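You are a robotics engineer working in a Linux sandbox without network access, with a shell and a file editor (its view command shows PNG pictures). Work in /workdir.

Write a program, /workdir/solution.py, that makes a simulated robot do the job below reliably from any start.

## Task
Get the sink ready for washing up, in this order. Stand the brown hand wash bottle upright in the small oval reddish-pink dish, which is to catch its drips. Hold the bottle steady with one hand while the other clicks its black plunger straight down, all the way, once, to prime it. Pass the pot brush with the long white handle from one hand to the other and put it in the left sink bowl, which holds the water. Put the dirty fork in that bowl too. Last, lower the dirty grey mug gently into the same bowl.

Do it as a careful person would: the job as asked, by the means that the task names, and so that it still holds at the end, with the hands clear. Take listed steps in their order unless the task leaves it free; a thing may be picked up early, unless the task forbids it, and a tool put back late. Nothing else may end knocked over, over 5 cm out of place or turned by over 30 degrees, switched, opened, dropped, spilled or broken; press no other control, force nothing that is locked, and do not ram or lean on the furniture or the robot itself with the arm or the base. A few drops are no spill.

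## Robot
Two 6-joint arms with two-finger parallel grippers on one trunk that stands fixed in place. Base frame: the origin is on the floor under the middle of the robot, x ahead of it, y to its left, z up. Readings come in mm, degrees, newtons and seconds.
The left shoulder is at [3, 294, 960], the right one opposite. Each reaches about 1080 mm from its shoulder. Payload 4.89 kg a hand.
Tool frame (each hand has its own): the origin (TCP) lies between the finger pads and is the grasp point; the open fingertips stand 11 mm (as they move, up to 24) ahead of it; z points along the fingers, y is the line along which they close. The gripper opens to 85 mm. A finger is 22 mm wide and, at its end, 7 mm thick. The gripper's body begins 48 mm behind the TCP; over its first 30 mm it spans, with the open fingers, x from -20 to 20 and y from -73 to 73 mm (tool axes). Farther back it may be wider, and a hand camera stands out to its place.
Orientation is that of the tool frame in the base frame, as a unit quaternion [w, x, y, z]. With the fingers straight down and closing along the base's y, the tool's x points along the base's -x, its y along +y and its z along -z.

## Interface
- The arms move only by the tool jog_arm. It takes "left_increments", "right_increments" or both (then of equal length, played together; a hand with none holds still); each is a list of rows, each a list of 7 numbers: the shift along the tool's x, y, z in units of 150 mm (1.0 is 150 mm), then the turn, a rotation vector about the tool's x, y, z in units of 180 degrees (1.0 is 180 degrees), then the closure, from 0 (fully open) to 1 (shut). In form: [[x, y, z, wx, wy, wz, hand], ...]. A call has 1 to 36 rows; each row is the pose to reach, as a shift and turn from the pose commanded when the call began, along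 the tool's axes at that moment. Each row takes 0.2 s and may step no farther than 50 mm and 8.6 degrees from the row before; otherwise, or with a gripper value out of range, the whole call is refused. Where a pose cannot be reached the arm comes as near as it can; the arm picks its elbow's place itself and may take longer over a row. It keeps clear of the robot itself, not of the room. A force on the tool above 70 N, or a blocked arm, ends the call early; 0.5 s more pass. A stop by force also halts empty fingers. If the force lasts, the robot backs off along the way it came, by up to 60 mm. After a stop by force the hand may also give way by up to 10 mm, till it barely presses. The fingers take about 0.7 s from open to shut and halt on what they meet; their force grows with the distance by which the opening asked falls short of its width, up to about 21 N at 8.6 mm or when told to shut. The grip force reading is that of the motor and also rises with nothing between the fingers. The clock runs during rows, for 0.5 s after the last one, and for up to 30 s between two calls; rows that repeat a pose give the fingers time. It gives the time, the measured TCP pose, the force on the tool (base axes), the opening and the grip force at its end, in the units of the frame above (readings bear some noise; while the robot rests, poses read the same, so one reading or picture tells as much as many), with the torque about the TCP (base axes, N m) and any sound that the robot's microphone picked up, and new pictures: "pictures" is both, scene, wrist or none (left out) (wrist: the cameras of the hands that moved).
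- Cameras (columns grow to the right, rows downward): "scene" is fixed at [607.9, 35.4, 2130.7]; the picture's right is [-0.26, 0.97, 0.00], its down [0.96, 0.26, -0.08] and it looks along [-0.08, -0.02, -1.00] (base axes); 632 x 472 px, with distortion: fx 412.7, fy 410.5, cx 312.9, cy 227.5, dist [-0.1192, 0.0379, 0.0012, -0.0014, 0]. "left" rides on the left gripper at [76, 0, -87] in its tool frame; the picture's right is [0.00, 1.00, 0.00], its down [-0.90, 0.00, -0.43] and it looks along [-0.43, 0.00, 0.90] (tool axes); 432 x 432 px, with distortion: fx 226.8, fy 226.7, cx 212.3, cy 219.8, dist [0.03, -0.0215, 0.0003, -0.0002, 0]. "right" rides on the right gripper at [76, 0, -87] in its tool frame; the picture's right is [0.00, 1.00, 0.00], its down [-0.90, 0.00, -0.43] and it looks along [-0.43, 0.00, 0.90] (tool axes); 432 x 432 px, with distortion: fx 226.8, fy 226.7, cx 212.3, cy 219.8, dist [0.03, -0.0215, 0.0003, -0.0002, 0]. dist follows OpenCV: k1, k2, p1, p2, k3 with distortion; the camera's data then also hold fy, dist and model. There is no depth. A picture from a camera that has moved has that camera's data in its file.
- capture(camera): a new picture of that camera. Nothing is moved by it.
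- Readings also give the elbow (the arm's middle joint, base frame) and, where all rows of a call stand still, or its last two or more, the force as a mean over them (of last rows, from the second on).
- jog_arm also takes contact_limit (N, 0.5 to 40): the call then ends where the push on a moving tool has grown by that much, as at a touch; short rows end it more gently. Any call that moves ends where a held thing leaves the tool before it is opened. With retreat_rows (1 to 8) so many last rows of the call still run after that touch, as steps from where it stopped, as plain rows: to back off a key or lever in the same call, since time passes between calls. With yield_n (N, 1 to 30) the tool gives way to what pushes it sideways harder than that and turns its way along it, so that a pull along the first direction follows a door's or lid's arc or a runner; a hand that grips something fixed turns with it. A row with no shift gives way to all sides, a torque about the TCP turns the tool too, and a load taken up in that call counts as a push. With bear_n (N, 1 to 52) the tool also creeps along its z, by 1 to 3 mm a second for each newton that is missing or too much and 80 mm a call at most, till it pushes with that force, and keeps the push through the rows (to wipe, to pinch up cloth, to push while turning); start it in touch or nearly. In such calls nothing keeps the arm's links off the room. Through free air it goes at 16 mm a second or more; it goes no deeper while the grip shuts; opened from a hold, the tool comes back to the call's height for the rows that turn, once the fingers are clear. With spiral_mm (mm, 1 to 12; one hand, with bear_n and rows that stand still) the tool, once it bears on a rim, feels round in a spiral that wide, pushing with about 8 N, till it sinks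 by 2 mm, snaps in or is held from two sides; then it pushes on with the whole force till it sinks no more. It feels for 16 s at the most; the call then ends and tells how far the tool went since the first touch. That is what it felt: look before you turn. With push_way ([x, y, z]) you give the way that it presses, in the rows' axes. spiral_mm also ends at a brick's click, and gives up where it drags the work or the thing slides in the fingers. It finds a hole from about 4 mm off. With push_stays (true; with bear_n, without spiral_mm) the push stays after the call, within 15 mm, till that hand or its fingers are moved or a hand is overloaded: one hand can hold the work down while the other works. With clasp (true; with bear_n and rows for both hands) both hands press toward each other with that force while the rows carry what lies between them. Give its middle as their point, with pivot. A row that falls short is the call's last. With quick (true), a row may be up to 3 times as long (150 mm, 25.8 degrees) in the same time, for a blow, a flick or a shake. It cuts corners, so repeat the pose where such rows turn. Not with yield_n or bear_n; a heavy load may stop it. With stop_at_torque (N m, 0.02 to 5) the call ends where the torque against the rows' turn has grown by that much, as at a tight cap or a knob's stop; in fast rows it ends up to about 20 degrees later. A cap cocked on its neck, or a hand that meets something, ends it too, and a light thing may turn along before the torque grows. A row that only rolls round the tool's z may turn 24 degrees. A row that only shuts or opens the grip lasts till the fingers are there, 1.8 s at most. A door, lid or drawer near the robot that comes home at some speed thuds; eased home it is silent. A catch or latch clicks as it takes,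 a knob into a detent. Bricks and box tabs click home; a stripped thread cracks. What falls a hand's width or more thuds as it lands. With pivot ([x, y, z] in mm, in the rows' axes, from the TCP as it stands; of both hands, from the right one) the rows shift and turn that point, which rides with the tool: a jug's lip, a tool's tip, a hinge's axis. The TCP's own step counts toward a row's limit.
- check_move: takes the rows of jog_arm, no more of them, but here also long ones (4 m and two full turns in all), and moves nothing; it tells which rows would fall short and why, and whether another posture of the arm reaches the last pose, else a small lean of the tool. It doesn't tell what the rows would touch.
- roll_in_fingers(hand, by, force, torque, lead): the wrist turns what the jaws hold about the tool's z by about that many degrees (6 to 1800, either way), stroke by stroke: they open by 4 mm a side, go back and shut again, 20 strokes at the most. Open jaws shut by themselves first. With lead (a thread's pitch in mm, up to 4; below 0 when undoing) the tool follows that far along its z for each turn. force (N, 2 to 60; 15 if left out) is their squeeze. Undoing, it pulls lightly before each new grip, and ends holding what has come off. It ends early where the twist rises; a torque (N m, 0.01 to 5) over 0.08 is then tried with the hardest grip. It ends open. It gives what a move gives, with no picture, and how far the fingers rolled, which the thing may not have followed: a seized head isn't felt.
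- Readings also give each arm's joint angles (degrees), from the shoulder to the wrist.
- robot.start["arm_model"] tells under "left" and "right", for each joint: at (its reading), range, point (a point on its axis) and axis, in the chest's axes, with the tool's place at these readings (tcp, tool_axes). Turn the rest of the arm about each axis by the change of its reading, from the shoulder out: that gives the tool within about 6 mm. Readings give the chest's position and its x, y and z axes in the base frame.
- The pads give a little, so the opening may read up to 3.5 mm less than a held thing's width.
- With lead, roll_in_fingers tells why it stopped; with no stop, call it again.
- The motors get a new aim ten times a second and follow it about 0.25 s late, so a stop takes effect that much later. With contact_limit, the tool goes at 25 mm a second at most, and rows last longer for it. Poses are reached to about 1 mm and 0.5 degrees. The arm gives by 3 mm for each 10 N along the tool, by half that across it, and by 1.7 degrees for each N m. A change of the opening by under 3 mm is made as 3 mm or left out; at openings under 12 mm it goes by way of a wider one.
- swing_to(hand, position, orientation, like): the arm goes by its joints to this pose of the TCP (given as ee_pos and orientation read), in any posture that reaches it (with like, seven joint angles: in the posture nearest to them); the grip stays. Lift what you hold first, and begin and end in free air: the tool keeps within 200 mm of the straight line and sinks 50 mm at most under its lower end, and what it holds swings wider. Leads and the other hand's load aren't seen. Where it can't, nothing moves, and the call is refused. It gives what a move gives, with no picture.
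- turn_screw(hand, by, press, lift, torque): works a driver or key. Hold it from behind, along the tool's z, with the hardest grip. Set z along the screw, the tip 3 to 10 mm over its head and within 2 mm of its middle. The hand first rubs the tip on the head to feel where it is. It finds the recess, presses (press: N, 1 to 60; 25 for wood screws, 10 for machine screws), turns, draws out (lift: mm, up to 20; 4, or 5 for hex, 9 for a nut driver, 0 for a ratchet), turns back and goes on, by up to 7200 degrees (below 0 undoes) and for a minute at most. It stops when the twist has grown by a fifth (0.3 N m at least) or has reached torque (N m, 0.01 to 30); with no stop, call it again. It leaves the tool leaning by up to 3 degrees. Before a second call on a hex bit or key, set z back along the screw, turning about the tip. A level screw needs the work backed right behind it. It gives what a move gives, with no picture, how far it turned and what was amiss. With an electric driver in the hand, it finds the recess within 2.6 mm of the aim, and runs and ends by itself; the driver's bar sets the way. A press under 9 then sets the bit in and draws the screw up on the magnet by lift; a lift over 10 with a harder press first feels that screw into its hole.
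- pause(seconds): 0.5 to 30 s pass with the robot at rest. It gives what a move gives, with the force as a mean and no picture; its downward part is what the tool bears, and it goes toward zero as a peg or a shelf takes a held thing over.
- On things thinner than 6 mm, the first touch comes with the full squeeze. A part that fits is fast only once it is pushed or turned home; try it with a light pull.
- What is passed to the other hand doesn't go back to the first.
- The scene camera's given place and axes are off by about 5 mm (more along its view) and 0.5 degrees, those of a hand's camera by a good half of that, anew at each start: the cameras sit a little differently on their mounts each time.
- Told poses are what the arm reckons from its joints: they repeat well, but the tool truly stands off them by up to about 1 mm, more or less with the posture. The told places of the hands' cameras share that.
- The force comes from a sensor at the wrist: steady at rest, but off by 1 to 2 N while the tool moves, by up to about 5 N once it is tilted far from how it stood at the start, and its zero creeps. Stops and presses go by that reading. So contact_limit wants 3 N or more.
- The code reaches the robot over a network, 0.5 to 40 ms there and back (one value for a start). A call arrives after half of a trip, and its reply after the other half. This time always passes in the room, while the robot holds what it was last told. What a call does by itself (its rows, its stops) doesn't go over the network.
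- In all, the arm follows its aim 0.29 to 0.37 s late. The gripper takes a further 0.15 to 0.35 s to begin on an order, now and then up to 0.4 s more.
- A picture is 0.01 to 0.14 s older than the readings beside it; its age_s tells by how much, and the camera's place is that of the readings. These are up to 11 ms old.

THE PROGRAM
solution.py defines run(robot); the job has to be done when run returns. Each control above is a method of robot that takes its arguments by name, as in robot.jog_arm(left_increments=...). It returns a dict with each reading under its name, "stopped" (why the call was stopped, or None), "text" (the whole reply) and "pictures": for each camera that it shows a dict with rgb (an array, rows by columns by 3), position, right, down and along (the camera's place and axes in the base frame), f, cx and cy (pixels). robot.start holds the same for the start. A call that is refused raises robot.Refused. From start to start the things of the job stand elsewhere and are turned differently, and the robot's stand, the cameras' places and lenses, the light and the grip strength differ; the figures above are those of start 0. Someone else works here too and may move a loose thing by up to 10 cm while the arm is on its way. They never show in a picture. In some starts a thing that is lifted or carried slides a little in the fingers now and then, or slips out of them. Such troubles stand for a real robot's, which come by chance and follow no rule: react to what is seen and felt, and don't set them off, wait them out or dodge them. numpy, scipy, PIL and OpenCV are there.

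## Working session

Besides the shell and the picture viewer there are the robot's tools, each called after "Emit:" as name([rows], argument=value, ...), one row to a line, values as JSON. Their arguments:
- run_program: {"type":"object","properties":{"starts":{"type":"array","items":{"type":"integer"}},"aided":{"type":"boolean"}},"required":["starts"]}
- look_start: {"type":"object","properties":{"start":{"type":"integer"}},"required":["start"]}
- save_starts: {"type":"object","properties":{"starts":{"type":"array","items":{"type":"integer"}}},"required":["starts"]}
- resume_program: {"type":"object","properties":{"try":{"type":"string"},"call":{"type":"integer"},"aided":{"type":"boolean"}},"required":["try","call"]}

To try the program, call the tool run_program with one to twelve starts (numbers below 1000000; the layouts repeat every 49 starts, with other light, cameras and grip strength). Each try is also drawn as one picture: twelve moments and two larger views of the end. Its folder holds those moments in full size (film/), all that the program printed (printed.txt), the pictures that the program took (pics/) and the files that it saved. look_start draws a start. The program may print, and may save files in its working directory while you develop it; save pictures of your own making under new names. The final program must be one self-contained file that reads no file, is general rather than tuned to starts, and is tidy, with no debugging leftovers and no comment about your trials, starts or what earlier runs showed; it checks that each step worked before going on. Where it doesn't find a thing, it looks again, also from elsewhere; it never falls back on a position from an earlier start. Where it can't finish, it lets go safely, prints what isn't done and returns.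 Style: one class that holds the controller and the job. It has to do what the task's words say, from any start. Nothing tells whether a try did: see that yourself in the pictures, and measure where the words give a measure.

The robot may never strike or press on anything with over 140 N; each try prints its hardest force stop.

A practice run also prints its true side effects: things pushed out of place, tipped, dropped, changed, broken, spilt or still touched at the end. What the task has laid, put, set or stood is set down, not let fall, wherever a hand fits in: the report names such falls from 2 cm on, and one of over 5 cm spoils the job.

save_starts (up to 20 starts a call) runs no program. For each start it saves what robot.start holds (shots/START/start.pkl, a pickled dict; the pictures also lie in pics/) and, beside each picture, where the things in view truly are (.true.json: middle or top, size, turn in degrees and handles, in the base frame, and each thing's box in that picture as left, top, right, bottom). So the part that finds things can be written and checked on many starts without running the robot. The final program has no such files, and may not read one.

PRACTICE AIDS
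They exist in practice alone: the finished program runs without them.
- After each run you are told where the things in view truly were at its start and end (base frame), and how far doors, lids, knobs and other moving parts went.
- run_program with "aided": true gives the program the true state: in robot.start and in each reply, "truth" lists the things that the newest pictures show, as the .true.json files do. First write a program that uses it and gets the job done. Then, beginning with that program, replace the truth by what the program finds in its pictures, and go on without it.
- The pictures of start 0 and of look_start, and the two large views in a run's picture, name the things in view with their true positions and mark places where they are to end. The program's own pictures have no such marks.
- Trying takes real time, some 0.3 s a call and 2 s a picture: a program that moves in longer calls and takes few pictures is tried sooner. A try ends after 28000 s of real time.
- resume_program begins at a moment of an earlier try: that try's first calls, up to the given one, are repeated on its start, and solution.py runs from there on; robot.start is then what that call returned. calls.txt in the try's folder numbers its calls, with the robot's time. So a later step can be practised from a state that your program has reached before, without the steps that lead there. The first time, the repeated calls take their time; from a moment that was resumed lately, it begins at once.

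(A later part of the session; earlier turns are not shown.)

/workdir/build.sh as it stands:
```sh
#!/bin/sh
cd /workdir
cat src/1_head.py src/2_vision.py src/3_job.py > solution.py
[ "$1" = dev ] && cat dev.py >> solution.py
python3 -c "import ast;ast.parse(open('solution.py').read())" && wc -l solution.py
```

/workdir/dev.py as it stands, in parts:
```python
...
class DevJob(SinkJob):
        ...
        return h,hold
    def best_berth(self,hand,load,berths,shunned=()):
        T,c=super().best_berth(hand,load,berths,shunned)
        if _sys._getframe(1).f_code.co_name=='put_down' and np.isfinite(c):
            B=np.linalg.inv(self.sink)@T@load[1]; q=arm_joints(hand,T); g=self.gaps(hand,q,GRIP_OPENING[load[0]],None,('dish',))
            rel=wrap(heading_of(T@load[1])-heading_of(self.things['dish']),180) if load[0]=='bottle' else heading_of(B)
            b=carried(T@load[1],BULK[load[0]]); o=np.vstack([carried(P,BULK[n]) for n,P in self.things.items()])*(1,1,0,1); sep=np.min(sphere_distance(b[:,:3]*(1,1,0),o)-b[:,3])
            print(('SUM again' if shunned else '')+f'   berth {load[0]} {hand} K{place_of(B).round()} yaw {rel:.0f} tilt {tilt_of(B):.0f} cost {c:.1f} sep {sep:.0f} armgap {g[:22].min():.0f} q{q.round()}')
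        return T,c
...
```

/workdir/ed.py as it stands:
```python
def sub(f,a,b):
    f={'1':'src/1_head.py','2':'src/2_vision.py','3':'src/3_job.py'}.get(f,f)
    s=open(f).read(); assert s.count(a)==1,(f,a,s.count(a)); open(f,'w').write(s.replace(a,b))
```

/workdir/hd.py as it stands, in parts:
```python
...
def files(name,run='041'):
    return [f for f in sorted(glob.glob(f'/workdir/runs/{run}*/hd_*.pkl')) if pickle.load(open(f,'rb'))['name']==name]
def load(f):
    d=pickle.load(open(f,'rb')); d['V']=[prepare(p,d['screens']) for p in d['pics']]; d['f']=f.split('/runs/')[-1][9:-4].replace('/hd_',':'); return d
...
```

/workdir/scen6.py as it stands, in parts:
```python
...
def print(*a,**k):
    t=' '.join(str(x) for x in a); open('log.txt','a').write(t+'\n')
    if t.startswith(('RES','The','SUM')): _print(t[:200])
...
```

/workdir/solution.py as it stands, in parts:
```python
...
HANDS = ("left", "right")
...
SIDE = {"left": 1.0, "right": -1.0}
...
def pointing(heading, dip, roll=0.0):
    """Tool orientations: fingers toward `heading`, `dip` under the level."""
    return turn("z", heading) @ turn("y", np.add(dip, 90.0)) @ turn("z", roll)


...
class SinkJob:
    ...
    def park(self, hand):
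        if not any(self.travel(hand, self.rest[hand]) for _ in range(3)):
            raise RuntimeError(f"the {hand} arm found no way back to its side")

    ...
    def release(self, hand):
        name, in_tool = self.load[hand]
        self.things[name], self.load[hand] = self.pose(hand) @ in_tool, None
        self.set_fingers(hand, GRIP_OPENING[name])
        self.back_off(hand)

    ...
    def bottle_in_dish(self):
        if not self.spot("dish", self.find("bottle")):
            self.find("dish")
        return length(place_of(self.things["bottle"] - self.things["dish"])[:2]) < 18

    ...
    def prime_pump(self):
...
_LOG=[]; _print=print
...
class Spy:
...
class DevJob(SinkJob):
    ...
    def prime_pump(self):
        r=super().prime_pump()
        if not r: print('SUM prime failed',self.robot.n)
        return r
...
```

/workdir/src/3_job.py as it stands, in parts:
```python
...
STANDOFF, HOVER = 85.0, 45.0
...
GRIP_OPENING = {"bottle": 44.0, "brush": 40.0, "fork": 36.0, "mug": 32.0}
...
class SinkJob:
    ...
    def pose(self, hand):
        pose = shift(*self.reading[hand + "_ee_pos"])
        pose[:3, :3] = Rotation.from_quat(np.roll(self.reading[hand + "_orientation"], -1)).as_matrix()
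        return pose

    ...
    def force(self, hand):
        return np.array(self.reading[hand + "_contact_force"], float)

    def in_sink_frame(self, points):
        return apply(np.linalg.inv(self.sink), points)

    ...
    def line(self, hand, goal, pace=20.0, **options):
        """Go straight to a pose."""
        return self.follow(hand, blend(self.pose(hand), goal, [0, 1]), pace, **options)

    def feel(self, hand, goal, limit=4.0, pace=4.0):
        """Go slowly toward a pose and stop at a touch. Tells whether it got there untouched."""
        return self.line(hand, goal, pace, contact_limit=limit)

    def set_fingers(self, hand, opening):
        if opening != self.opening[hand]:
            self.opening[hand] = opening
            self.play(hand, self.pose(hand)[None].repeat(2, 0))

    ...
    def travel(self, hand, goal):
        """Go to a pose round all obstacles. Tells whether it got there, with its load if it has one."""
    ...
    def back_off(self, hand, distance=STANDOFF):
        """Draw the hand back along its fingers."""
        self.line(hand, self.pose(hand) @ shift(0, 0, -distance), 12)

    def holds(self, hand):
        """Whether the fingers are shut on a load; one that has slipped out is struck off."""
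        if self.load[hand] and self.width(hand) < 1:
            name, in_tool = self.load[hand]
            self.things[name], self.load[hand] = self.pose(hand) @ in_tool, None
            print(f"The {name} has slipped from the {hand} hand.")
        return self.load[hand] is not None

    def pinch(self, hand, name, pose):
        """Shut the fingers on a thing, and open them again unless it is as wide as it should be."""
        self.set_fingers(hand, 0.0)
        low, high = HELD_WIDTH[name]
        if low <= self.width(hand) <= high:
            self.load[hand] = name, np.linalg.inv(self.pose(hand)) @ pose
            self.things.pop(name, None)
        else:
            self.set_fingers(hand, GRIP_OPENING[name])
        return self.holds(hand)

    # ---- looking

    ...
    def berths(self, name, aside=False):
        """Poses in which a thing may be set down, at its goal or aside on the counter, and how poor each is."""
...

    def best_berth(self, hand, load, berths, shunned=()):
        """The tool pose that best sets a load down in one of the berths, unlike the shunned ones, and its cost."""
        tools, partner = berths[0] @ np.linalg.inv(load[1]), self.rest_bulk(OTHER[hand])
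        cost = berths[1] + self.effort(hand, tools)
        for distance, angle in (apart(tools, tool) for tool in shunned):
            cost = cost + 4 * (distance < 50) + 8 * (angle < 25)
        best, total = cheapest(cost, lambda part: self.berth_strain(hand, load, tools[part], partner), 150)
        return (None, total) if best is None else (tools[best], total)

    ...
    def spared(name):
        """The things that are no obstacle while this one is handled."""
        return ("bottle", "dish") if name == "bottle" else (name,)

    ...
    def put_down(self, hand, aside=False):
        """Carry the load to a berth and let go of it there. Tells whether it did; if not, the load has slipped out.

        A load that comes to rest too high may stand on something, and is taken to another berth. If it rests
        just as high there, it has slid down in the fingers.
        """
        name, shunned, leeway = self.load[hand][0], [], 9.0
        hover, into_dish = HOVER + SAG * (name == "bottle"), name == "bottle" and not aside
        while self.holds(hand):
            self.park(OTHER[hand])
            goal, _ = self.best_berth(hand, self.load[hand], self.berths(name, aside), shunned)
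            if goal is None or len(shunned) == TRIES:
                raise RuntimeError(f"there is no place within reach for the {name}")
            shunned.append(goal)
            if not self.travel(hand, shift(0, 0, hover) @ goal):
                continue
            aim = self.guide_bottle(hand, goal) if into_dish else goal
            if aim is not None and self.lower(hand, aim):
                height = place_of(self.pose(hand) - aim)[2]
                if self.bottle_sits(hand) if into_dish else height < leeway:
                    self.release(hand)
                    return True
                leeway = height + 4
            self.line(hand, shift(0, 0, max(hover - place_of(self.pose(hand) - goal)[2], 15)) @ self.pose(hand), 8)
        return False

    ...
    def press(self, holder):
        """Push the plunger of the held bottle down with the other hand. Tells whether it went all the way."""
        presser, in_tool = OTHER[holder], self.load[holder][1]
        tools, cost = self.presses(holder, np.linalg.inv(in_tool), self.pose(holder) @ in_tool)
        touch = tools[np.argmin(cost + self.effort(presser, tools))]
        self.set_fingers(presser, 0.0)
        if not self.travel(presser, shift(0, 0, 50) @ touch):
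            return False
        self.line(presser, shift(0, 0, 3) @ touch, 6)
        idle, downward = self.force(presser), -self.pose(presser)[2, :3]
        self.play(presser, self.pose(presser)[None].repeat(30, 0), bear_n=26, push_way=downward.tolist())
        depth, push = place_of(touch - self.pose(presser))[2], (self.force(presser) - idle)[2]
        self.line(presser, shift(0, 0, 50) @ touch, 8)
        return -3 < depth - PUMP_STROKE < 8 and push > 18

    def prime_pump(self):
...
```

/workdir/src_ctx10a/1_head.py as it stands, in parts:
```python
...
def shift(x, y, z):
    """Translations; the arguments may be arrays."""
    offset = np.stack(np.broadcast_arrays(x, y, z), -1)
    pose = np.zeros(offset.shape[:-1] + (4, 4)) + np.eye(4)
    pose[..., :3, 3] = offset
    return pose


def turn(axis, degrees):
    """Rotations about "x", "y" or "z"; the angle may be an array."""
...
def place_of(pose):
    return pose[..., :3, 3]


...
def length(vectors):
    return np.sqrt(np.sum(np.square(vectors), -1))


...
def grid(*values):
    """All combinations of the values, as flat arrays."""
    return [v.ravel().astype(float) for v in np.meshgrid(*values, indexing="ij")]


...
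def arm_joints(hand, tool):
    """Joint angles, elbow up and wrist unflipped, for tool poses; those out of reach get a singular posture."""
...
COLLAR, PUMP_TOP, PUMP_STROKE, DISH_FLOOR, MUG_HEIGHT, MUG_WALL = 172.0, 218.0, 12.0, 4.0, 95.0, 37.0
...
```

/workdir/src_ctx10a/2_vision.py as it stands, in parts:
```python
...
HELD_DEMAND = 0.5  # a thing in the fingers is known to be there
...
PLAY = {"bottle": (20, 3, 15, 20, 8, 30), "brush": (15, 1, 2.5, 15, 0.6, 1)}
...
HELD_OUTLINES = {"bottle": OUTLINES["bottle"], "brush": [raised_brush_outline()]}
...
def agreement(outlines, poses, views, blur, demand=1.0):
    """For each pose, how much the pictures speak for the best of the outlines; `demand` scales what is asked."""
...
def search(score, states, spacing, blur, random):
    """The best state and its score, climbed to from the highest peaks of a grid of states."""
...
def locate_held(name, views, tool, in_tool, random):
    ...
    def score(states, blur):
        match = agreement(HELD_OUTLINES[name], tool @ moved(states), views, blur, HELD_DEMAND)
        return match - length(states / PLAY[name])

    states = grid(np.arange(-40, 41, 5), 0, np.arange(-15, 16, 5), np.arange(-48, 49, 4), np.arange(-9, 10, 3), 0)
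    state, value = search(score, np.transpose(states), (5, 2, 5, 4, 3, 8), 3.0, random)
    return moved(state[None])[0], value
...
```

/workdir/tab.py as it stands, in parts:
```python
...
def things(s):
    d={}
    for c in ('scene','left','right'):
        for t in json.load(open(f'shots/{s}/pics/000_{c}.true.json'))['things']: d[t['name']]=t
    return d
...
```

```bash
cd /workdir && cut -c1-230 runs/052_start1/log.txt | sed -n 20,110p
```

```text
#21 spot bottle left ok match 8.6 0.5s K[289.4 179.3 -71.6] moved 7.1 0 err [-2. -1.  0.] 164 tilt 0
#22 t64.1 L play<play<follow<line n15 {'contact_limit': 6} p[ 994.8  348.1 1099.8] F[-0.8  1.6  0.3] M[-0.14, 0.04, -0.2] w44.4 g0.0  
#23 spot bottle left ok match 8.9 0.4s K[287.8 178.7 -71.6] moved 1.8 0 err [-1.6  0.8  0. ] 164 tilt 0
#24 t67.5 L play<play<follow<line n11 {'contact_limit': 6} p[1014.7  370.9 1088. ] F[-1.9  2.1  0.6] M[-0.13, 0.06, -0.08] w44.4 g0.0 stopped in row 11 (left hand): the force on the tool changed by as much as was asked; the comman
#25 spot bottle left ok match 8.3 0.3s K[287.5 177.  -71.6] moved 1.8 0 err [-2.8  2.   0. ] 164 tilt 0
#26 t68.9 L play<play<follow<line n2  p[1013.4  370.  1088.2] F[-1.9  1.5 -0.7] M[-0.1, 0.09, -0.07] w44.0 g0.0  
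#27 t70.6 L play<play<set_fingers<pinch n2  p[1013.   369.8 1088.6] F[-0.4  1.2  1.1] M[-0.12, 0.07, -0.06] w26.4 g31.7  
#28 t72.1 L play<play<follow<line n4  p[1013.3  369.9 1101.5] F[-0.9  1.  -2.6] M[-0.11, 0.05, -0.08] w26.4 g32.0  
#29 t74.0 L play<play<follow<line n6  p[ 982.3  335.1 1119.7] F[ 0.3  1.5 -1.7] M[-0.18, 0.15, -0.08] w26.4 g31.4  
   berth bottle left K[-255.  292.  914.] yaw 0 tilt 0 cost 1.8 sep -43 armgap 56 q[-35.  28.  72.  31.  79.   4.]
   route left margin 30 FAILED 7.1s
   route left margin 20 FAILED 7.0s
   route left margin 12 FAILED 7.4s
   route left margin 12 FAILED 6.7s
SUM again   berth bottle left K[-255.  292.  914.] yaw 30 tilt 0 cost 7.0 sep -43 armgap 76 q[-47.  18.  87.  38.  62.  11.]
   route left margin 30 FAILED 5.1s
   route left margin 20 FAILED 6.2s
   route left margin 12 FAILED 6.4s
   route left margin 12 FAILED 4.7s
SUM again   berth bottle left K[-255.  292.  914.] yaw 8 tilt 0 cost 12.1 sep -43 armgap 45 q[  -3.   -5.  144.  199.  137. -157.]
#30 t109.8 L play<play<travel<put_down n25  p[ 470.9  485.  1161.9] F[ 0.   1.5 -1. ] M[-0.26, 0.18, -0.08] w26.4 g31.5  
#31 t116.6 R play<play<travel<<genexpr> n28  p[ 562.7  349.  1101.9] F[-1.4  1.6 -1.2] M[0.01, -0.04, -0.06] w85.2 g0.1  
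#33 HELD bottle change 7 mm 1 deg tilt 1 off-side 25 centre err [ 3.6  1.4 -1.3] true tilt 0
#34 spot dish right ok match 16.6 0.3s K[-258.   296.4  -66.2] moved 5.0 7 err [2.6 0.7 0. ] -174 tilt 0
#35 t120.8 L play<play<follow<line n9  p[ 466.4  485.9 1124.7] F[-0.3  1.  -2. ] M[-0.14, 0.09, -0.09] w26.4 g31.5  
#37 HELD bottle change 2 mm 0 deg tilt 0 off-side 26 centre err [ 3.2  0.8 -1.8] true tilt 1
#38 spot dish right ok match 13.6 0.4s K[-257.7  296.5  110.6] moved 0.3 177 err [2.5 0.4 0. ] 3 tilt 0
#39 t123.8 L play<play<follow<line n4  p[ 467.2  488.2 1111.2] F[-0.2  2.2 -1.6] M[-0.24, 0.14, -0.16] w26.4 g31.6  
#40 t126.4 L play<play<follow<line n12 {'contact_limit': 4.0} p[ 467.2  487.9 1089.6] F[-0.2  1.3  0.8] M[-0.16, 0.09, -0.08] w26.4 g31.5 stopped in row 10 (left hand): the force on the tool changed by as much as was asked; the co
   lowered True [-0.   0.4 -0.9]
#42 HELD bottle change 21 mm 10 deg tilt 5 off-side 26 centre err [-3.2 10.5  0.3] true tilt 1
#43 spot dish right ok match 12.6 0.3s K[-257.5  297.   111.8] moved 0.6 1 err [3. 0. 0.] 4 tilt 0
SUM   sits False [-11.2  16.6   5.7] tilt 5.3
#44 t130.8 L play<play<follow<line n11  p[ 467.7  486.7 1164.9] F[-0.1  1.6 -2.2] M[-0.15, 0.08, -0.11] w26.4 g32.2  
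#45 t137.4 R play<play<travel<<genexpr> n28  p[ 329.5 -479.8 1279.4] F[ 0.7  1.  -0.2] M[-0.15, 0.09, 0.01] w85.2 g0.1  
SUM again   berth bottle left K[-258.  297.  914.] yaw -22 tilt 0 cost 15.0 sep -43 armgap 58 q[-26.  31.  66.  30.  96.   3.]
   route left margin 30 FAILED 6.6s
   route left margin 20 FAILED 6.3s
   route left margin 12 FAILED 6.0s
   route left margin 12 FAILED 6.2s
SUM again   berth bottle left K[-258.  297.  914.] yaw 60 tilt 0 cost 21.4 sep -43 armgap 83 q[-57.   5. 102.  48.  49.  27.]
   route left margin 30 FAILED 6.1s
   route left margin 20 FAILED 6.2s
   route left margin 12 FAILED 6.0s
   route left margin 12 FAILED 6.2s
SUM again   berth bottle left K[-258.  297.  914.] yaw -53 tilt 0 cost 26.8 sep -43 armgap 48 q[-15.  29.  69.  33. 113.  -5.]
   route left margin 30 FAILED 5.4s
   route left margin 20 FAILED 5.8s
   route left margin 12 FAILED 5.5s
   route left margin 12 FAILED 5.6s
SUM again   berth bottle left K[-258.  297.  914.] yaw 52 tilt 0 cost 31.1 sep -43 armgap 78 q[  3.  -0. 116.  98. 156. -65.]
   route left margin 30 FAILED 5.2s
   route left margin 20 FAILED 5.0s
   route left margin 12 FAILED 5.7s
   route left margin 12 FAILED 4.9s
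SUM again   berth bottle left K[-258.  297.  914.] yaw -60 tilt 0 cost 36.3 sep -43 armgap 52 q[-72. -41. 145. 104.  23.  95.]
   route left margin 30 FAILED 5.1s
   route left margin 20 FAILED 4.7s
   route left margin 12 FAILED 4.8s
   route left margin 12 FAILED 4.9s
SUM again   berth bottle left K[-258.  297.  914.] yaw -90 tilt 0 cost 41.2 sep -43 armgap 85 q[-67. -15. 122.  63.  33.  46.]
Stopped: there is no place within reach for the bottle.
Not done: stand the bottle in the dish; prime the pump; pass the brush into the left bowl; put the fork into the left bowl; lower the mug into the left bowl; see that the bottle still stands in the dish
   berth bottle left K[-260. -180.  910.] yaw -22 tilt 0 cost 2.6 sep 104 armgap 80 q[15. 38. 56. 32. 58. 21.]
   route left margin 30 FAILED 5.9s
   route left margin 20 FAILED 5.3s
   route left margin 12 FAILED 4.7s
   route left margin 12 FAILED 4.5s
SUM again   berth bottle left K[-260. -240.  910.] yaw 8 tilt 0 cost 3.5 sep 44 armgap 82 q[13. 23. 82. 58. 34. 44.]
   route left margin 30 FAILED 4.2s
   route left margin 20 FAILED 3.7s
   route left margin 12 FAILED 3.5s
   route left margin 12 FAILED 3.6s
SUM again   berth bottle left K[-260. -120.  910.] yaw 38 tilt 0 cost 5.1 sep 164 armgap 82 q[ -4.  -0. 114.  84.  27.  63.]
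   route left margin 30 FAILED 3.1s
   route left margin 20 FAILED 3.6s
   route left margin 12 FAILED 5.5s
   route left margin 12 FAILED 5.7s
SUM again   berth bottle left K[-260.    0.  910.] yaw -52 tilt 0 cost 5.9 sep 214 armgap 74 q[10. 37. 57. 27. 89.  6.]
   route left margin 30 FAILED 5.6s
   route left margin 20 FAILED 5.6s
   route left margin 12 FAILED 4.6s
   route left margin 12 FAILED 6.2s
SUM again   berth bottle left K[-260.  -60.  910.] yaw 68 tilt 0 cost 7.2 sep 224 armgap 67 q[-14. -17. 139. 136.  24. 110.]
   route left margin 30 FAILED 5.6s
   route left margin 20 FAILED 5.4s
   route left margin 12 FAILED 5.5s
   route left margin 12 FAILED 5.6s
SUM again   berth bottle left K[-260.   60.  910.] yaw -22 tilt 0 cost 7.4 sep 154 armgap 49 q[  26.   -5.  143.  196.  132. -152.]
#46 t170.6 L play<play<travel<put_down n12  p[ 460.7  254.4 1159.4] F[-0.3  1.5 -2. ] M[-0.11, 0.1, -0.16] w26.4 g31.3  
#47 t176.7 L play<play<follow<line n30 {'contact_limit': 4.0} p[ 460.4  254.6 1087. ] F[-0.1  1.7  0.6] M[-0.13, 0.0, -0.21] w26.4 g32.1 stopped in row 28 (left hand): the force on the tool changed by as much as was asked; the com
```

```bash
cd /workdir && cut -c1-230 runs/052_start159/log.txt | sed -n 16,75p
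```

```text
#17 t55.8 L play<play<travel<<genexpr> n29  p[ 329.5  478.6 1282.8] F[-0.2  0.5  0.4] M[-0.07, -0.04, 0.01] w85.1 g0.1  
   off by 3.2 mm 0.6 deg q [-40.8 -28.1  89.1  60.9  90.5 -40.9] want [-41.5 -28.4  89.7  61.3  90.  -41.5]
#18 t58.1 R play<play<travel<<genexpr> n8  p[ 390.6 -417.5 1115.8] F[ 0.7 -0.9  1.1] M[0.13, 0.05, -0.03] w85.1 g0.0  
#19 spot fork right ok match 11.2 7.0s K[-280.4  -61.9  -70.2] err [ 2.1 -0.4  1. ] -0 tilt 2
#20 t67.4 R play<play<travel<<genexpr> n8  p[ 330.1 -480.  1279.9] F[0.4 0.2 0. ] M[-0.03, 0.06, -0.01] w85.1 g0.1  
#21 t71.5 L play<play<travel<<genexpr> n17  p[ 346.7  106.8 1119.1] F[-0.4  0.7  0.1] M[-0.06, -0.06, 0.04] w85.1 g0.0  
#22 spot dish left ok match 16.0 0.4s K[-270.1  307.8   19.7] moved 0.7 0 err [ 0.2 -0.7  0. ] -179 tilt 0
#23 t76.0 L play<play<travel<<genexpr> n17  p[ 330.1  479.9 1278.1] F[-0.2  0.4  0.6] M[-0.06, -0.05, 0.0] w85.1 g0.1  
#24 t80.0 R play<play<travel<<genexpr> n17  p[ 748.  -141.  1197.2] F[ 1.   1.5 -0.4] M[-0.14, 0.08, 0.03] w85.1 g0.1  
   off by 3.2 mm 0.5 deg q [  4.4  14.6  82.6 132.6  67.9 -28.3] want [  4.2  14.6  82.5 132.7  67.2 -28.4]
#25 spot bottle right ok match 12.2 0.5s K[259.5 192.4  56.7] moved 1.3 7 err [0. 1. 0.] 165 tilt 0
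   grip bottle right gaps 48 14 11 ahead 0 z[ 61.5  71.  -34.2] x[-22.4 -25.8 -94. ] q[  5.1  40.3  81.4 184.9  49.3 -18.3] 0.5s
#26 t82.7 R play<play<set_fingers<grasp n2  p[ 748.  -141.4 1197.3] F[ 1.   2.3 -0.9] M[-0.18, 0.04, -0.06] w43.6 g0.0  
#27 t85.1 R play<play<travel<grasp n9  p[ 795.9 -116.5 1113. ] F[ 3.1  2.7 -1. ] M[0.02, 0.09, 0.17] w43.6 g0.1  
#28 spot bottle right ok match 11.8 0.4s K[264.7 198.6  56.7] moved 8.1 0 err [-7.5  4.   0. ] 165 tilt 0
#29 t89.2 R play<play<follow<line n15 {'contact_limit': 6} p[ 829.8  -77.4 1097.7] F[ 2.9  2.9 -0.9] M[0.0, 0.08, 0.13] w43.6 g0.1  
#30 spot bottle right ok match 10.1 0.5s K[260.9 195.1  56.7] moved 5.2 0 err [-3.   1.4  0. ] 165 tilt 0
#31 t92.4 R play<play<follow<line n10 {'contact_limit': 6} p[ 849.   -53.4 1084.6] F[ 2.5  3.5 -0.6] M[-0.05, 0.08, 0.02] w43.6 g0.1  
#32 spot bottle right ok match 9.6 0.3s K[260.3 194.3  56.7] moved 1.0 0 err [-2.   1.2  0. ] 165 tilt 0
#33 t94.3 R play<play<set_fingers<pinch n2  p[ 849.5  -53.7 1084.3] F[ 2.4  3.2 -1.3] M[0.0, 0.0, 0.05] w25.9 g41.9  
#34 t95.7 R play<play<follow<line n4  p[ 849.5  -53.3 1097.7] F[ 2.7  3.3 -3.9] M[0.05, 0.02, 0.06] w25.9 g41.5  
#35 t97.5 R play<play<follow<line n6  p[ 818.1  -89.  1115. ] F[ 3.2  3.3 -4. ] M[0.05, 0.04, 0.12] w25.9 g42.2  
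   berth bottle right K[-270.  308.  914.] yaw 15 tilt 0 cost 2.7 sep -43 armgap 40 q[ 61.   9. 131. 206. 122.  13.]
#36 t104.0 R play<play<travel<put_down n26  p[ 319.8   61.  1159.6] F[ 1.5  3.2 -3.9] M[-0.03, -0.11, -0.19] w25.2 g41.7  
#37 t107.8 L play<play<travel<<genexpr> n16  p[ 294.9  190.4 1141.1] F[-1.3  0.   0.9] M[0.15, -0.07, 0.15] w85.1 g0.0  
#39 HELD bottle change 32 mm 7 deg tilt 6 off-side 28 centre err [-1.1 -1.8 -1.3] true tilt 5
#40 spot dish left ok match 12.2 0.3s K[-271.2  310.4 -158.3] moved 2.9 178 err [ 0.4 -3.5  0. ] 2 tilt 0
#41 t110.8 R play<play<follow<line n5  p[ 320.4   65.4 1145.1] F[ 2.1  3.  -3.7] M[0.02, -0.05, -0.1] w25.2 g41.7  
#43 HELD bottle change 1 mm 6 deg tilt 0 off-side 31 centre err [-0.8 -1.1 -1.3] true tilt 1
#44 spot dish left ok match 11.3 0.3s K[-271.2  310.3 -157.9] moved 0.2 0 err [ 0.4 -3.4  0. ] 3 tilt 0
#45 t113.9 R play<play<follow<line n5  p[ 321.3   65.3 1128.8] F[ 2.3  3.1 -3.5] M[0.03, -0.01, -0.06] w25.2 g41.7  
#46 t116.5 R play<play<follow<line n12 {'contact_limit': 4.0} p[ 320.6   65.2 1109.3] F[ 1.9  3.3 -1.5] M[0.02, -0.04, -0.09] w25.2 g42.0 stopped in row 10 (right hand): the force on the tool changed by as much as was asked; the c
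   lowered True [-0.2 -0.  -0. ]
#48 HELD bottle change 1 mm 1 deg tilt 1 off-side 35 centre err [-0.4 -1.1 -1.3] true tilt 1
#49 spot dish left ok match 10.5 0.3s K[-270.7  305.  -158.6] moved 5.3 1 err [1.7 1.8 0. ] 1 tilt 0
   sits True [-0.3  7.1  3.7] tilt 0.6
#50 t119.4 R play<play<set_fingers<release n2  p[ 320.7   65.2 1109. ] F[ 2.5  3.4 -3.6] M[-0.03, -0.07, -0.12] w43.9 g0.0  
#51 t121.8 R play<play<follow<line n9  p[ 254.6   17.  1131.2] F[ 2.6  3.6 -3.6] M[-0.03, -0.04, -0.12] w43.9 g0.1  
#52 t129.2 R play<play<travel<<genexpr> n32  p[ 331.2 -480.9 1278.7] F[ 0.6 -0.1  0. ] M[0.01, 0.08, 0.0] w43.9 g0.1  ['heard: thud']
#53 t131.0 L play<play<travel<<genexpr> n6  p[ 340.7  194.3 1196.7] F[-1.2  0.2  0.7] M[0.09, -0.1, 0.13] w85.1 g0.0  
SUM #54 spot bottle left NO match 0.4 0.6s K[-165.9  479.7  -17.7] err [ 460.  -367.8  164. ] -151 tilt 42
#55 t136.1 L play<play<travel<<genexpr> n19  p[ 329.4  479.3 1280.7] F[-0.9  0.4 -0.1] M[-0.06, -0.14, 0.02] w85.1 g0.1  
#56 t140.6 R play<play<travel<<genexpr> n19  p[ 340.7  -64.6 1195.7] F[2.9 0.8 0.6] M[-0.08, 0.29, 0.31] w43.9 g0.1  
SUM #57 spot bottle right NO match 0.2 0.6s K[-277.8  124.3   33.4] err [277.2 -43.  164. ] -100 tilt 42
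#58 t145.6 R play<play<travel<<genexpr> n19  p[ 330.7 -479.5 1280.4] F[ 1.   0.2 -0.2] M[-0.02, 0.14, -0.02] w43.9 g0.0  
#59 t150.1 L play<play<travel<<genexpr> n19  p[ 361.4  192.6 1196.6] F[-1.5  0.1  1.7] M[0.21, -0.16, 0.15] w85.1 g0.0  
SUM #60 spot bottle left NO match 1.5 0.6s K[-251.6  519.     1.2] err [ 547.1 -332.1  164. ] -132 tilt 42
#61 t155.1 L play<play<travel<<genexpr> n19  p[ 330.4  479.4 1280.7] F[-0.3  0.2  0.1] M[-0.02, -0.04, 0.01] w85.1 g0.1  
#62 t159.0 R play<play<travel<<genexpr> n16  p[ 317.   -67.  1196.6] F[1.9 1.8 0.5] M[-0.19, 0.22, 0.2] w43.9 g0.0  
SUM #63 spot bottle right NO match 1.0 0.6s K[-315.3  139.2 -171. ] err [313.7 -25.9 164. ] 56 tilt 42
#64 t163.5 R play<play<travel<<genexpr> n16  p[ 330.3 -479.8 1278.6] F[ 0.7 -0.1  0. ] M[0.02, 0.11, 0.0] w43.9 g0.2  
#65 t167.2 L play<play<travel<<genexpr> n15  p[ 486.7  426.1 1110.1] F[-2.4  0.7  2.4] M[0.21, -0.36, 0.25] w85.1 g0.1  
SUM #66 spot bottle left NO match 1.0 0.7s K[-350.9  351.8   35.4] err [    493.2    -145.3 -100746. ] -98 tilt 42
#67 t171.5 L play<play<travel<<genexpr> n15  p[ 329.3  479.8 1279.4] F[-0.3  0.6  0.1] M[-0.07, -0.03, 0.02] w85.1 g0.1  
#68 t176.4 R play<play<travel<<genexpr> n21  p[ 315.9  173.2 1197.3] F[2.2 1.5 0.1] M[-0.13, 0.25, 0.23] w43.9 g0.1  
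SUM #69 spot bottle right NO match 2.0 0.6s K[-271.   312.1   35.4] err [ 409.5 -176.4  168. ] -98 tilt 42
#70 t183.6 R play<play<travel<<genexpr> n29  p[ 316.4  -48.  1197.4] F[ 0.3 -0.7 -0.5] M[0.03, 0.02, -0.05] w43.9 g0.0  
SUM #71 spot bottle right NO match 3.0 0.6s K[-316.6  244.6   35.6] err [391.5 -97.  164. ] -98 tilt 42
#72 t189.7 R play<play<travel<<genexpr> n24  p[ 330.3 -479.4 1280.3] F[ 1.1  0.2 -0.1] M[-0.02, 0.17, -0.01] w43.9 g0.1  
#73 t194.1 L play<play<travel<<genexpr> n19  p[ 362.3  -47.2 1197.7] F[-2.2  0.2  1.1] M[0.16, -0.22, 0.22] w85.1 g0.1  
```

```bash
cd /workdir && cat hd.py hv.py && python3 hv.py runs/052_start1/hd_042.pkl runs/052_start1/hd_037.pkl
```

```text
import pickle,glob,numpy as np,cv2
src=''.join(open(f'/workdir/src/{f}').read() for f in ('1_head.py','2_vision.py','3_job.py'))
exec(src)
np.set_printoptions(precision=1,suppress=True,linewidth=200)
def files(name,run='041'):
    return [f for f in sorted(glob.glob(f'/workdir/runs/{run}*/hd_*.pkl')) if pickle.load(open(f,'rb'))['name']==name]
def load(f):
    d=pickle.load(open(f,'rb')); d['V']=[prepare(p,d['screens']) for p in d['pics']]; d['f']=f.split('/runs/')[-1][9:-4].replace('/hd_',':'); return d
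def undist(p):
    K=np.array([[p['f'],0,p['cx']],[0,p['fy'],p['cy']],[0,0,1]]); return cv2.undistort(np.ascontiguousarray(p['rgb']),K,np.array(p['dist']))
def overlay(d,i,poses,outline=None):
    im=undist(d['pics'][i]).copy(); v=d['V'][i]; o=OUTLINES[d['name']][len(OUTLINES[d['name']])//2] if outline is None else outline
    for P,col in poses:
        px,dep,n,sh=trace(o,(d['tool']@P)[None],v); c=cues_at(o,(d['tool']@P)[None],v,1.0)[0]
        for k in np.flatnonzero(c[:,4]!=0): cv2.circle(im,(int(round(px[0,0,k])),int(round(px[1,0,k]))),1,col,-1)
    cv2.putText(im,d['f'],(3,12),0,0.45,(255,255,0),1)
    return im
def sheet(ims,cols,path='/workdir/v/sheet.png',scale=1):
    ims=ims+[np.zeros_like(ims[0])]*(-len(ims)%cols); M=np.vstack([np.hstack(ims[i:i+cols]) for i in range(0,len(ims),cols)])
    cv2.imwrite(path,cv2.resize(M,None,fx=scale,fy=scale,interpolation=cv2.INTER_AREA)[...,::-1])
# view held-thing pictures with believed (yellow) and found (green) outlines: hv.py pkl...
import sys,pickle,cv2
exec(open('src/1_head.py').read()+open('src/2_vision.py').read())
from mont import mont
ims=[];L=[]
for f in sys.argv[1:]:
    d=pickle.load(open(f,'rb'))
    for pic in d['pics']:
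        im=cv2.resize(np.ascontiguousarray(pic['rgb'][:,:,::-1]),None,fx=1.7,fy=1.7,interpolation=cv2.INTER_CUBIC)
        im=(255*(im/255.)**0.75).astype('uint8')
        R=np.array([pic['right'],pic['down'],pic['along']],float)
        for key,col in (('believed',(0,255,255)),('found',(0,255,0))):
            P=d['tool']@d[key]; pts=apply(P,np.array([[0,0,z] for z in (0,66,131,155,187,218)]+[[0,-34,210]],float))
            c=(pts-pic['position'])@R.T; uv=cv2.projectPoints(c,np.zeros(3),np.zeros(3),np.array([[pic['f'],0,pic['cx']],[0,pic.get('fy',pic['f']),pic['cy']],[0,0,1]]),np.array(pic['dist'],float))[0][:,0]
            for u,v in uv*1.7: cv2.circle(im,(int(u),int(v)),3,col,-1)
        ims.append(im);L.append(f[5:])
mont(ims,'v/m.png',2,1,L)
```

View /workdir/v/m.png

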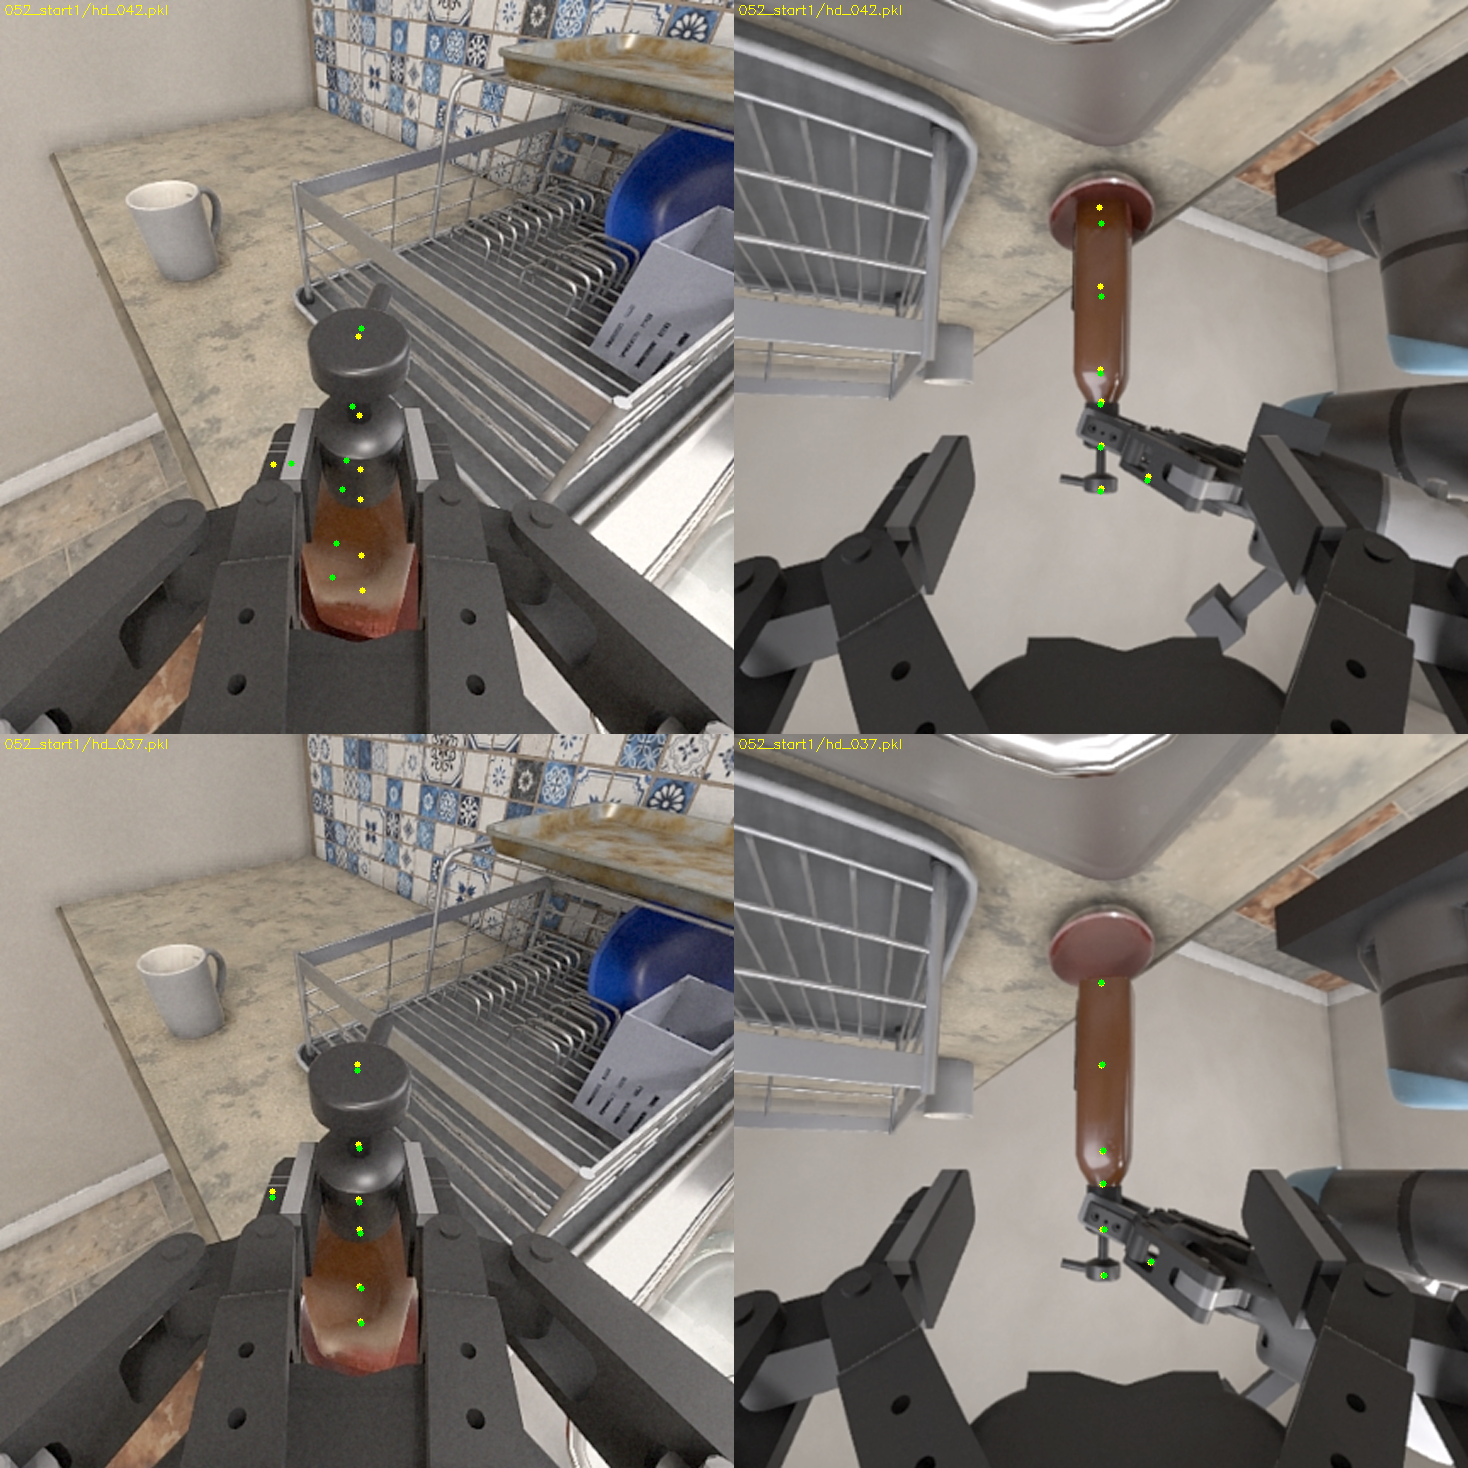

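```bash
cd /workdir && for r in runs/052_start*; do echo "$r: $(grep -h 'spot bottle' $r/log.txt | grep -v NO | sed -E 's/.*\] (-?[0-9]+) tilt.*/\1/' | tr '\n' ' ')"; grep -h PRESS $r/log.txt | cut -c1-200; done
```

```text
runs/052_start0: 3 1 1 1 1 2 4 4 4 4 
SUM PRESS now 12.0 depth 13.9 push 25 pdip 90 off 1.1 | holder left dip 20 phi 72 yawerr 4 ahead 11.5 zc 165.0 w 26.0 dM 0.04 F0 [-1.3 -1.4  0.9] tilt 0
runs/052_start1: 165 164 164 164 164 
runs/052_start10: -1 3 3 3 3 2 3 3 3 3 
SUM PRESS now 12.0 depth 14.2 push 25 pdip 90 off 2.1 | holder left dip 12 phi 168 yawerr 3 ahead 8.3 zc 166.2 w 26.4 dM 0.01 F0 [-3.3 -0.4  3.5] tilt 0
runs/052_start143: -98 -100 -100 -100 -100 -178 -178 170 -3 -3 -3 -3 
SUM PRESS now 12.0 depth 15.3 push 25 pdip 90 off 2.7 | holder left dip 20 phi 169 yawerr -4 ahead 7.7 zc 166.1 w 26.5 dM 0.10 F0 [ 0.4  2.7 -1.9] tilt 0
runs/052_start146: 1 -1 -1 -1 -1 -4 -5 -5 -5 -5 
SUM PRESS now 12.0 depth 13.8 push 26 pdip 90 off 1.2 | holder right dip 4 phi 3 yawerr -5 ahead 9.6 zc 165.8 w 25.7 dM 0.08 F0 [-0.4 -1.3 -0.3] tilt 0
runs/052_start151: 5 1 1 1 1 -2 -2 -2 -2 -2 
SUM PRESS now 12.0 depth 14.5 push 25 pdip 90 off 2.1 | holder right dip 20 phi 66 yawerr -1 ahead 6.4 zc 166.1 w 26.4 dM 0.11 F0 [-2.  -1.4 -1.2] tilt 0
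runs/052_start155: -176 -175 -175 -175 -175 -7 -7 -7 -7 -7 
SUM PRESS now 12.0 depth 14.4 push 26 pdip 90 off 0.3 | holder right dip 20 phi 158 yawerr -7 ahead 8.5 zc 165.8 w 26.4 dM 0.04 F0 [ 0.2 -0.3  1. ] tilt 0
runs/052_start158: 98 98 98 98 98 1 -1 -1 -1 -1 
SUM PRESS now 12.0 depth 14.1 push 27 pdip 90 off 1.6 | holder right dip 20 phi 66 yawerr -1 ahead 8.6 zc 165.9 w 26.4 dM 0.06 F0 [-0.4  3.2 -0.7] tilt 0
runs/052_start159: 157 165 165 165 165 54 68 68 65 -10 -169 -113 -178 -156 -173 
runs/052_start16: -0 2 2 2 2 -1 -1 -1 -1 -1 
SUM PRESS now 12.0 depth 14.9 push 27 pdip 90 off 2.6 | holder left dip 12 phi 141 yawerr -1 ahead 11.2 zc 165.4 w 26.0 dM 0.08 F0 [ 0.1 -3.2 -2.2] tilt 0
runs/052_start162: -94 -92 -92 -92 -92 2 4 4 4 4 
SUM PRESS now 12.0 depth 13.9 push 26 pdip 80 off 2.0 | holder left dip 20 phi 162 yawerr 4 ahead 11.3 zc 165.1 w 26.4 dM 0.15 F0 [0.5 3.1 0.9] tilt 0
runs/052_start46: 169 175 175 175 175 1 0 0 0 0 
SUM PRESS now 12.0 depth 13.7 push 26 pdip 90 off 1.9 | holder left dip 12 phi 180 yawerr -1 ahead 10.7 zc 164.6 w 25.6 dM 0.01 F0 [-2.9 -0.9  0. ] tilt 0
```

```bash
cd /workdir && nproc && cat > hb2.py <<'E'
import os; os.environ['OMP_NUM_THREADS']=os.environ['OPENBLAS_NUM_THREADS']='1'
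import sys,time
from hd import *
from multiprocessing import Pool
cv2.setNumThreads(1)
VAR={'old':(1e3,np.arange(-9,10,3)),'q2.5':(2.5,(-3,0,3)),'q1.5':(1.5,(-3,0,3))}
def fit(views,tool,in_tool,random,q,leans):
    play=PLAY['bottle']
    def moved(states):
        x, y, z, swing, lean, spin = states.T
        return turn("y", swing) @ turn("z", lean) @ turn("x", spin) @ shift(x, y, z) @ in_tool
    def score(states, blur):
        H=moved(states); ab=np.degrees(np.arcsin(H[:,1,2]))
        return agreement(HELD_OUTLINES['bottle'], tool @ H, views, blur, HELD_DEMAND) - length(states / play)-(ab/q)**2
    states = grid(np.arange(-40, 41, 5), 0, np.arange(-15, 16, 5), np.arange(-48, 49, 4), leans, 0)
    s, v = search(score, np.transpose(states), (5, 2, 5, 4, 3, 8), 3.0, random)
    return moved(s[None])[0], v
def one(f):
    d=load(f); t=d['t']; p=d.get('pump')
    if not t or not p: return None
    ax=-np.array(p['axis']); ax/=length(ax); foot=np.array(t['centre'])-93.5*ax
    out={}
    for k,(q,leans) in VAR.items():
        r=[]
        for seed in range(2):
            rng=np.random.default_rng(seed); B=d['believed'] if '052' in f else d['true']
            if seed:
                up=B[:3,2]; B=turn('y',rng.uniform(-12,12))@shift(*(up*rng.uniform(0,28)))@B
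            I,v=fit(d['V'],d['tool'],B,rng,q,leans); P=d['tool']@I
            r.append((length((place_of(P)-foot)[:2]),(place_of(P)-foot)[2],np.degrees(np.arccos(min(P[:3,2]@ax,1))),v,np.degrees(np.arcsin(ax@d['tool'][:3,1]))))
        out[k]=r
    return d['f'],out
if __name__=='__main__':
    F=[f for r in sys.argv[1:] for f in files('bottle',r)]
    R=[r for r in Pool(2).map(one,F) if r]
    print(len(R))
    for k in VAR:
        A=np.array([o[k] for _,o in R]); print(k,'foot err med/p95/max',np.percentile(A[...,0],[50,95,100]),'z',np.percentile(A[...,1],[0,50,100]),'ang',np.percentile(A[...,2],[50,95,100]),'min match',A[...,3].min().round(1),'bad',[(R[i][0],A[i,:,0].round(),A[i,0,4].round(1)) for i in np.flatnonzero((A[...,0]>9).any(1))])
    print('true lean',np.percentile(np.abs(A[:,0,4]),[50,90,100]))
E
time python3 hb2.py 052 045
```

```text
2
60
old foot err med/p95/max [ 2.6  8.3 21.8] z [-3.4 -0.8  1.5] ang [0.8 3.  6.1] min match 15.2 bad [('1:042', array([19., 22.]), np.float64(-0.2)), ('10:032', array([14., 13.]), np.float64(-0.1)), ('10:036', array([ 8., 10.]), np.float64(0.0)), ('16:044', array([ 5., 12.]), np.float64(0.2))]
q2.5 foot err med/p95/max [ 2.8  6.4 10.9] z [-3.3 -0.9  0.9] ang [0.7 2.1 3.1] min match 14.3 bad [('10:032', array([11.,  8.]), np.float64(-0.1))]
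q1.5 foot err med/p95/max [2.6 6.8 8.3] z [-3.5 -0.9  1.1] ang [0.6 2.2 2.6] min match 14.6 bad []
true lean [0.2 0.7 2.4]
real	1m11.484s
user	2m15.161s
sys	0m0.944s
```

```bash
cd /workdir && cp -r src src_ctx11a && cat > e14.py <<'E'
from ed import sub
sub('2','''        match = agreement(HELD_OUTLINES[name], tool @ moved(states), views, blur, HELD_DEMAND)
        return match - length(states / PLAY[name])

    states = grid(np.arange(-40, 41, 5), 0, np.arange(-15, 16, 5), np.arange(-48, 49, 4), np.arange(-9, 10, 3), 0)
''','''        held = moved(states)
        askew = np.degrees(held[:, 1, 2]) * (name == "bottle")  # the pads keep its collar square between them
        match = agreement(HELD_OUTLINES[name], tool @ held, views, blur, HELD_DEMAND)
        return match - length(states / PLAY[name]) - (askew / 1.5) ** 2

    states = grid(np.arange(-40, 41, 5), 0, np.arange(-15, 16, 5), np.arange(-48, 49, 4), (-3, 0, 3), 0)
''')
sub('3','''    def in_sink_frame(self, points):
''','''    def moment(self, hand):
        return np.array(self.reading[hand + "_moment"], float)

    def in_sink_frame(self, points):
''')
sub('3','''    def best_berth(self, hand, load, berths, shunned=()):
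        """The tool pose that best sets a load down in one of the berths, unlike the shunned ones, and its cost."""
''','''    def best_berth(self, hand, load, berths, shunned=(), unreached=()):
        """The tool pose that best sets a load down in one of the berths, and its cost.

        It is best unlike the shunned poses, and nearer in posture to the present pose than to the unreached ones.
        """
''')
sub('3','''            cost = cost + 4 * (distance < 50) + 8 * (angle < 25)
''','''            cost += 4 * (distance < 50) + 8 * (angle < 25)
        for tool in unreached:
            joints = arm_joints(hand, tools)
            cost += 30 * (length(joints - arm_joints(hand, tool)) < length(joints - self.joints(hand)))
''')
sub('3','''        name, shunned, leeway = self.load[hand][0], [], 9.0
''','''        name, shunned, unreached, leeway = self.load[hand][0], [], [], 9.0
''')
sub('3','''self.berths(name, aside), shunned)
''','''self.berths(name, aside), shunned, unreached)
''')
sub('3','''            if not self.travel(hand, shift(0, 0, hover) @ goal):
                continue
''','''            if not self.travel(hand, shift(0, 0, hover) @ goal):
                unreached.append(goal)
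                continue
''')
sub('3','''        self.things[name], self.load[hand] = self.pose(hand) @ in_tool, None
        self.set_fingers(hand, GRIP_OPENING[name])
        self.back_off(hand)
''','''        self.things[name], self.load[hand] = self.pose(hand) @ in_tool, None
        if name == "bottle":
            self.duck(hand)
        self.set_fingers(hand, GRIP_OPENING[name])
        self.back_off(hand)

    def duck(self, hand):
        """If the bottle has slid in the fingers, loosen them and bring them down, so that its nozzle cannot catch."""
        slid = place_of(self.pose(hand) - self.things["bottle"])[2] - COLLAR
        tools = shift(0, 0, -slid * np.array([1.0, 0.6, 0.3])) @ self.pose(hand)
        strain = sum(self.strain(hand, tools @ shift(0, 0, -back), GRIP_OPENING["bottle"], None, self.spared("bottle"))
                     for back in (0, STANDOFF))
        if slid > 5 and np.isfinite(strain).any():
            self.set_fingers(hand, 33.0)
            self.feel(hand, tools[np.argmax(np.isfinite(strain))], limit=7)
''')
sub('3','''        idle, downward = self.force(presser), -self.pose(presser)[2, :3]
''','''        idle, steady, downward = self.force(presser), self.moment(holder), -self.pose(presser)[2, :3]
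''')
sub('3','''        self.line(presser, shift(0, 0, 50) @ touch, 8)
        return -3 < depth - PUMP_STROKE < 8 and push > 18
''','''        on_fingers = length(self.moment(holder) - steady) > 0.25  # the nozzle may have come down on them too soon
        self.line(presser, shift(0, 0, 50) @ touch, 8)
        return (1.3 if on_fingers else -3) < depth - PUMP_STROKE < 8 and push > 18
''')
sub('dev.py','''    def best_berth(self,hand,load,berths,shunned=()):
        T,c=super().best_berth(hand,load,berths,shunned)''','''    def best_berth(self,hand,load,berths,shunned=(),unreached=()):
        T,c=super().best_berth(hand,load,berths,shunned,unreached)''')
E
python3 e14.py && ./build.sh dev; cat probe4.py; sed -n 45,53p runs/052_start159/calls.txt | cut -c1-200
```

```text
1652 solution.py
import json, numpy as np
from scipy.spatial.transform import Rotation
def run(robot):
    r = robot.start
    def show(r, tag):
        print(tag, {k: r[k] for k in r if k.endswith(('_ee_pos','_orientation','_width','_contact_force','_moment'))}, r.get('stopped'))
        for h in ('left','right'):
            R = Rotation.from_quat(np.roll(r[h+'_orientation'], -1)).as_matrix()
            print('   ', h, 'z', R[:,2].round(2), 'y', R[:,1].round(2), 'heading', np.degrees(np.arctan2(R[1,2],R[0,2])).round(), 'dip', np.degrees(np.arcsin(-R[2,2])).round())
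    show(r,'start')
    for cam in ('left','right','scene'):
        c = robot.capture(camera=cam); t = c.get('truth')
        for th in (t if isinstance(t,list) else t.get('things', [])):
            d = json.dumps(th)
            if 'hand wash' in d and cam!='scene': print('   ', cam, d[:330])
    print(r['text'])
45 113.9 s jog_arm
46 116.5 s jog_arm
47 116.5 s capture
48 116.7 s capture
49 117.7 s capture
50 119.4 s jog_arm
51 121.8 s jog_arm
52 129.2 s jog_arm
53 131.0 s jog_arm
```

```bash
cd /workdir && python3 - <<'E'
import pickle,numpy as np
d=pickle.load(open('runs/052_start159/hd_048.pkl','rb'))
s=f'''

# ======================= SCENARIO: release after a real slide =======================
def run(robot):
    j=DevJob(Spy(robot)); j.sink=np.array({d['sink'].tolist()}); j.things={{k:np.array(v) for k,v in { {k:v.tolist() for k,v in d['things'].items()} }.items()}}
    j.load['right']=('bottle',np.array({d['found'].tolist()})); j.opening['right']=0.; j.mount={{h:np.zeros(3) for h in HANDS}}
    for hand in HANDS: j.rest[hand]=shift(330,SIDE[hand]*480,1280)@pointing(0,90)
    j.release('right'); j.park('right'); print('SUM',j.bottle_in_dish(),j.prime_pump()); j.park('left'); j.park('right')
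    for l in _LOG[:8]: _print(l[:200])
'''
open('scen8.py','w').write(s)
E
./build.sh dev && cat scen8.py >> solution.py
```

```text
1652 solution.py
```

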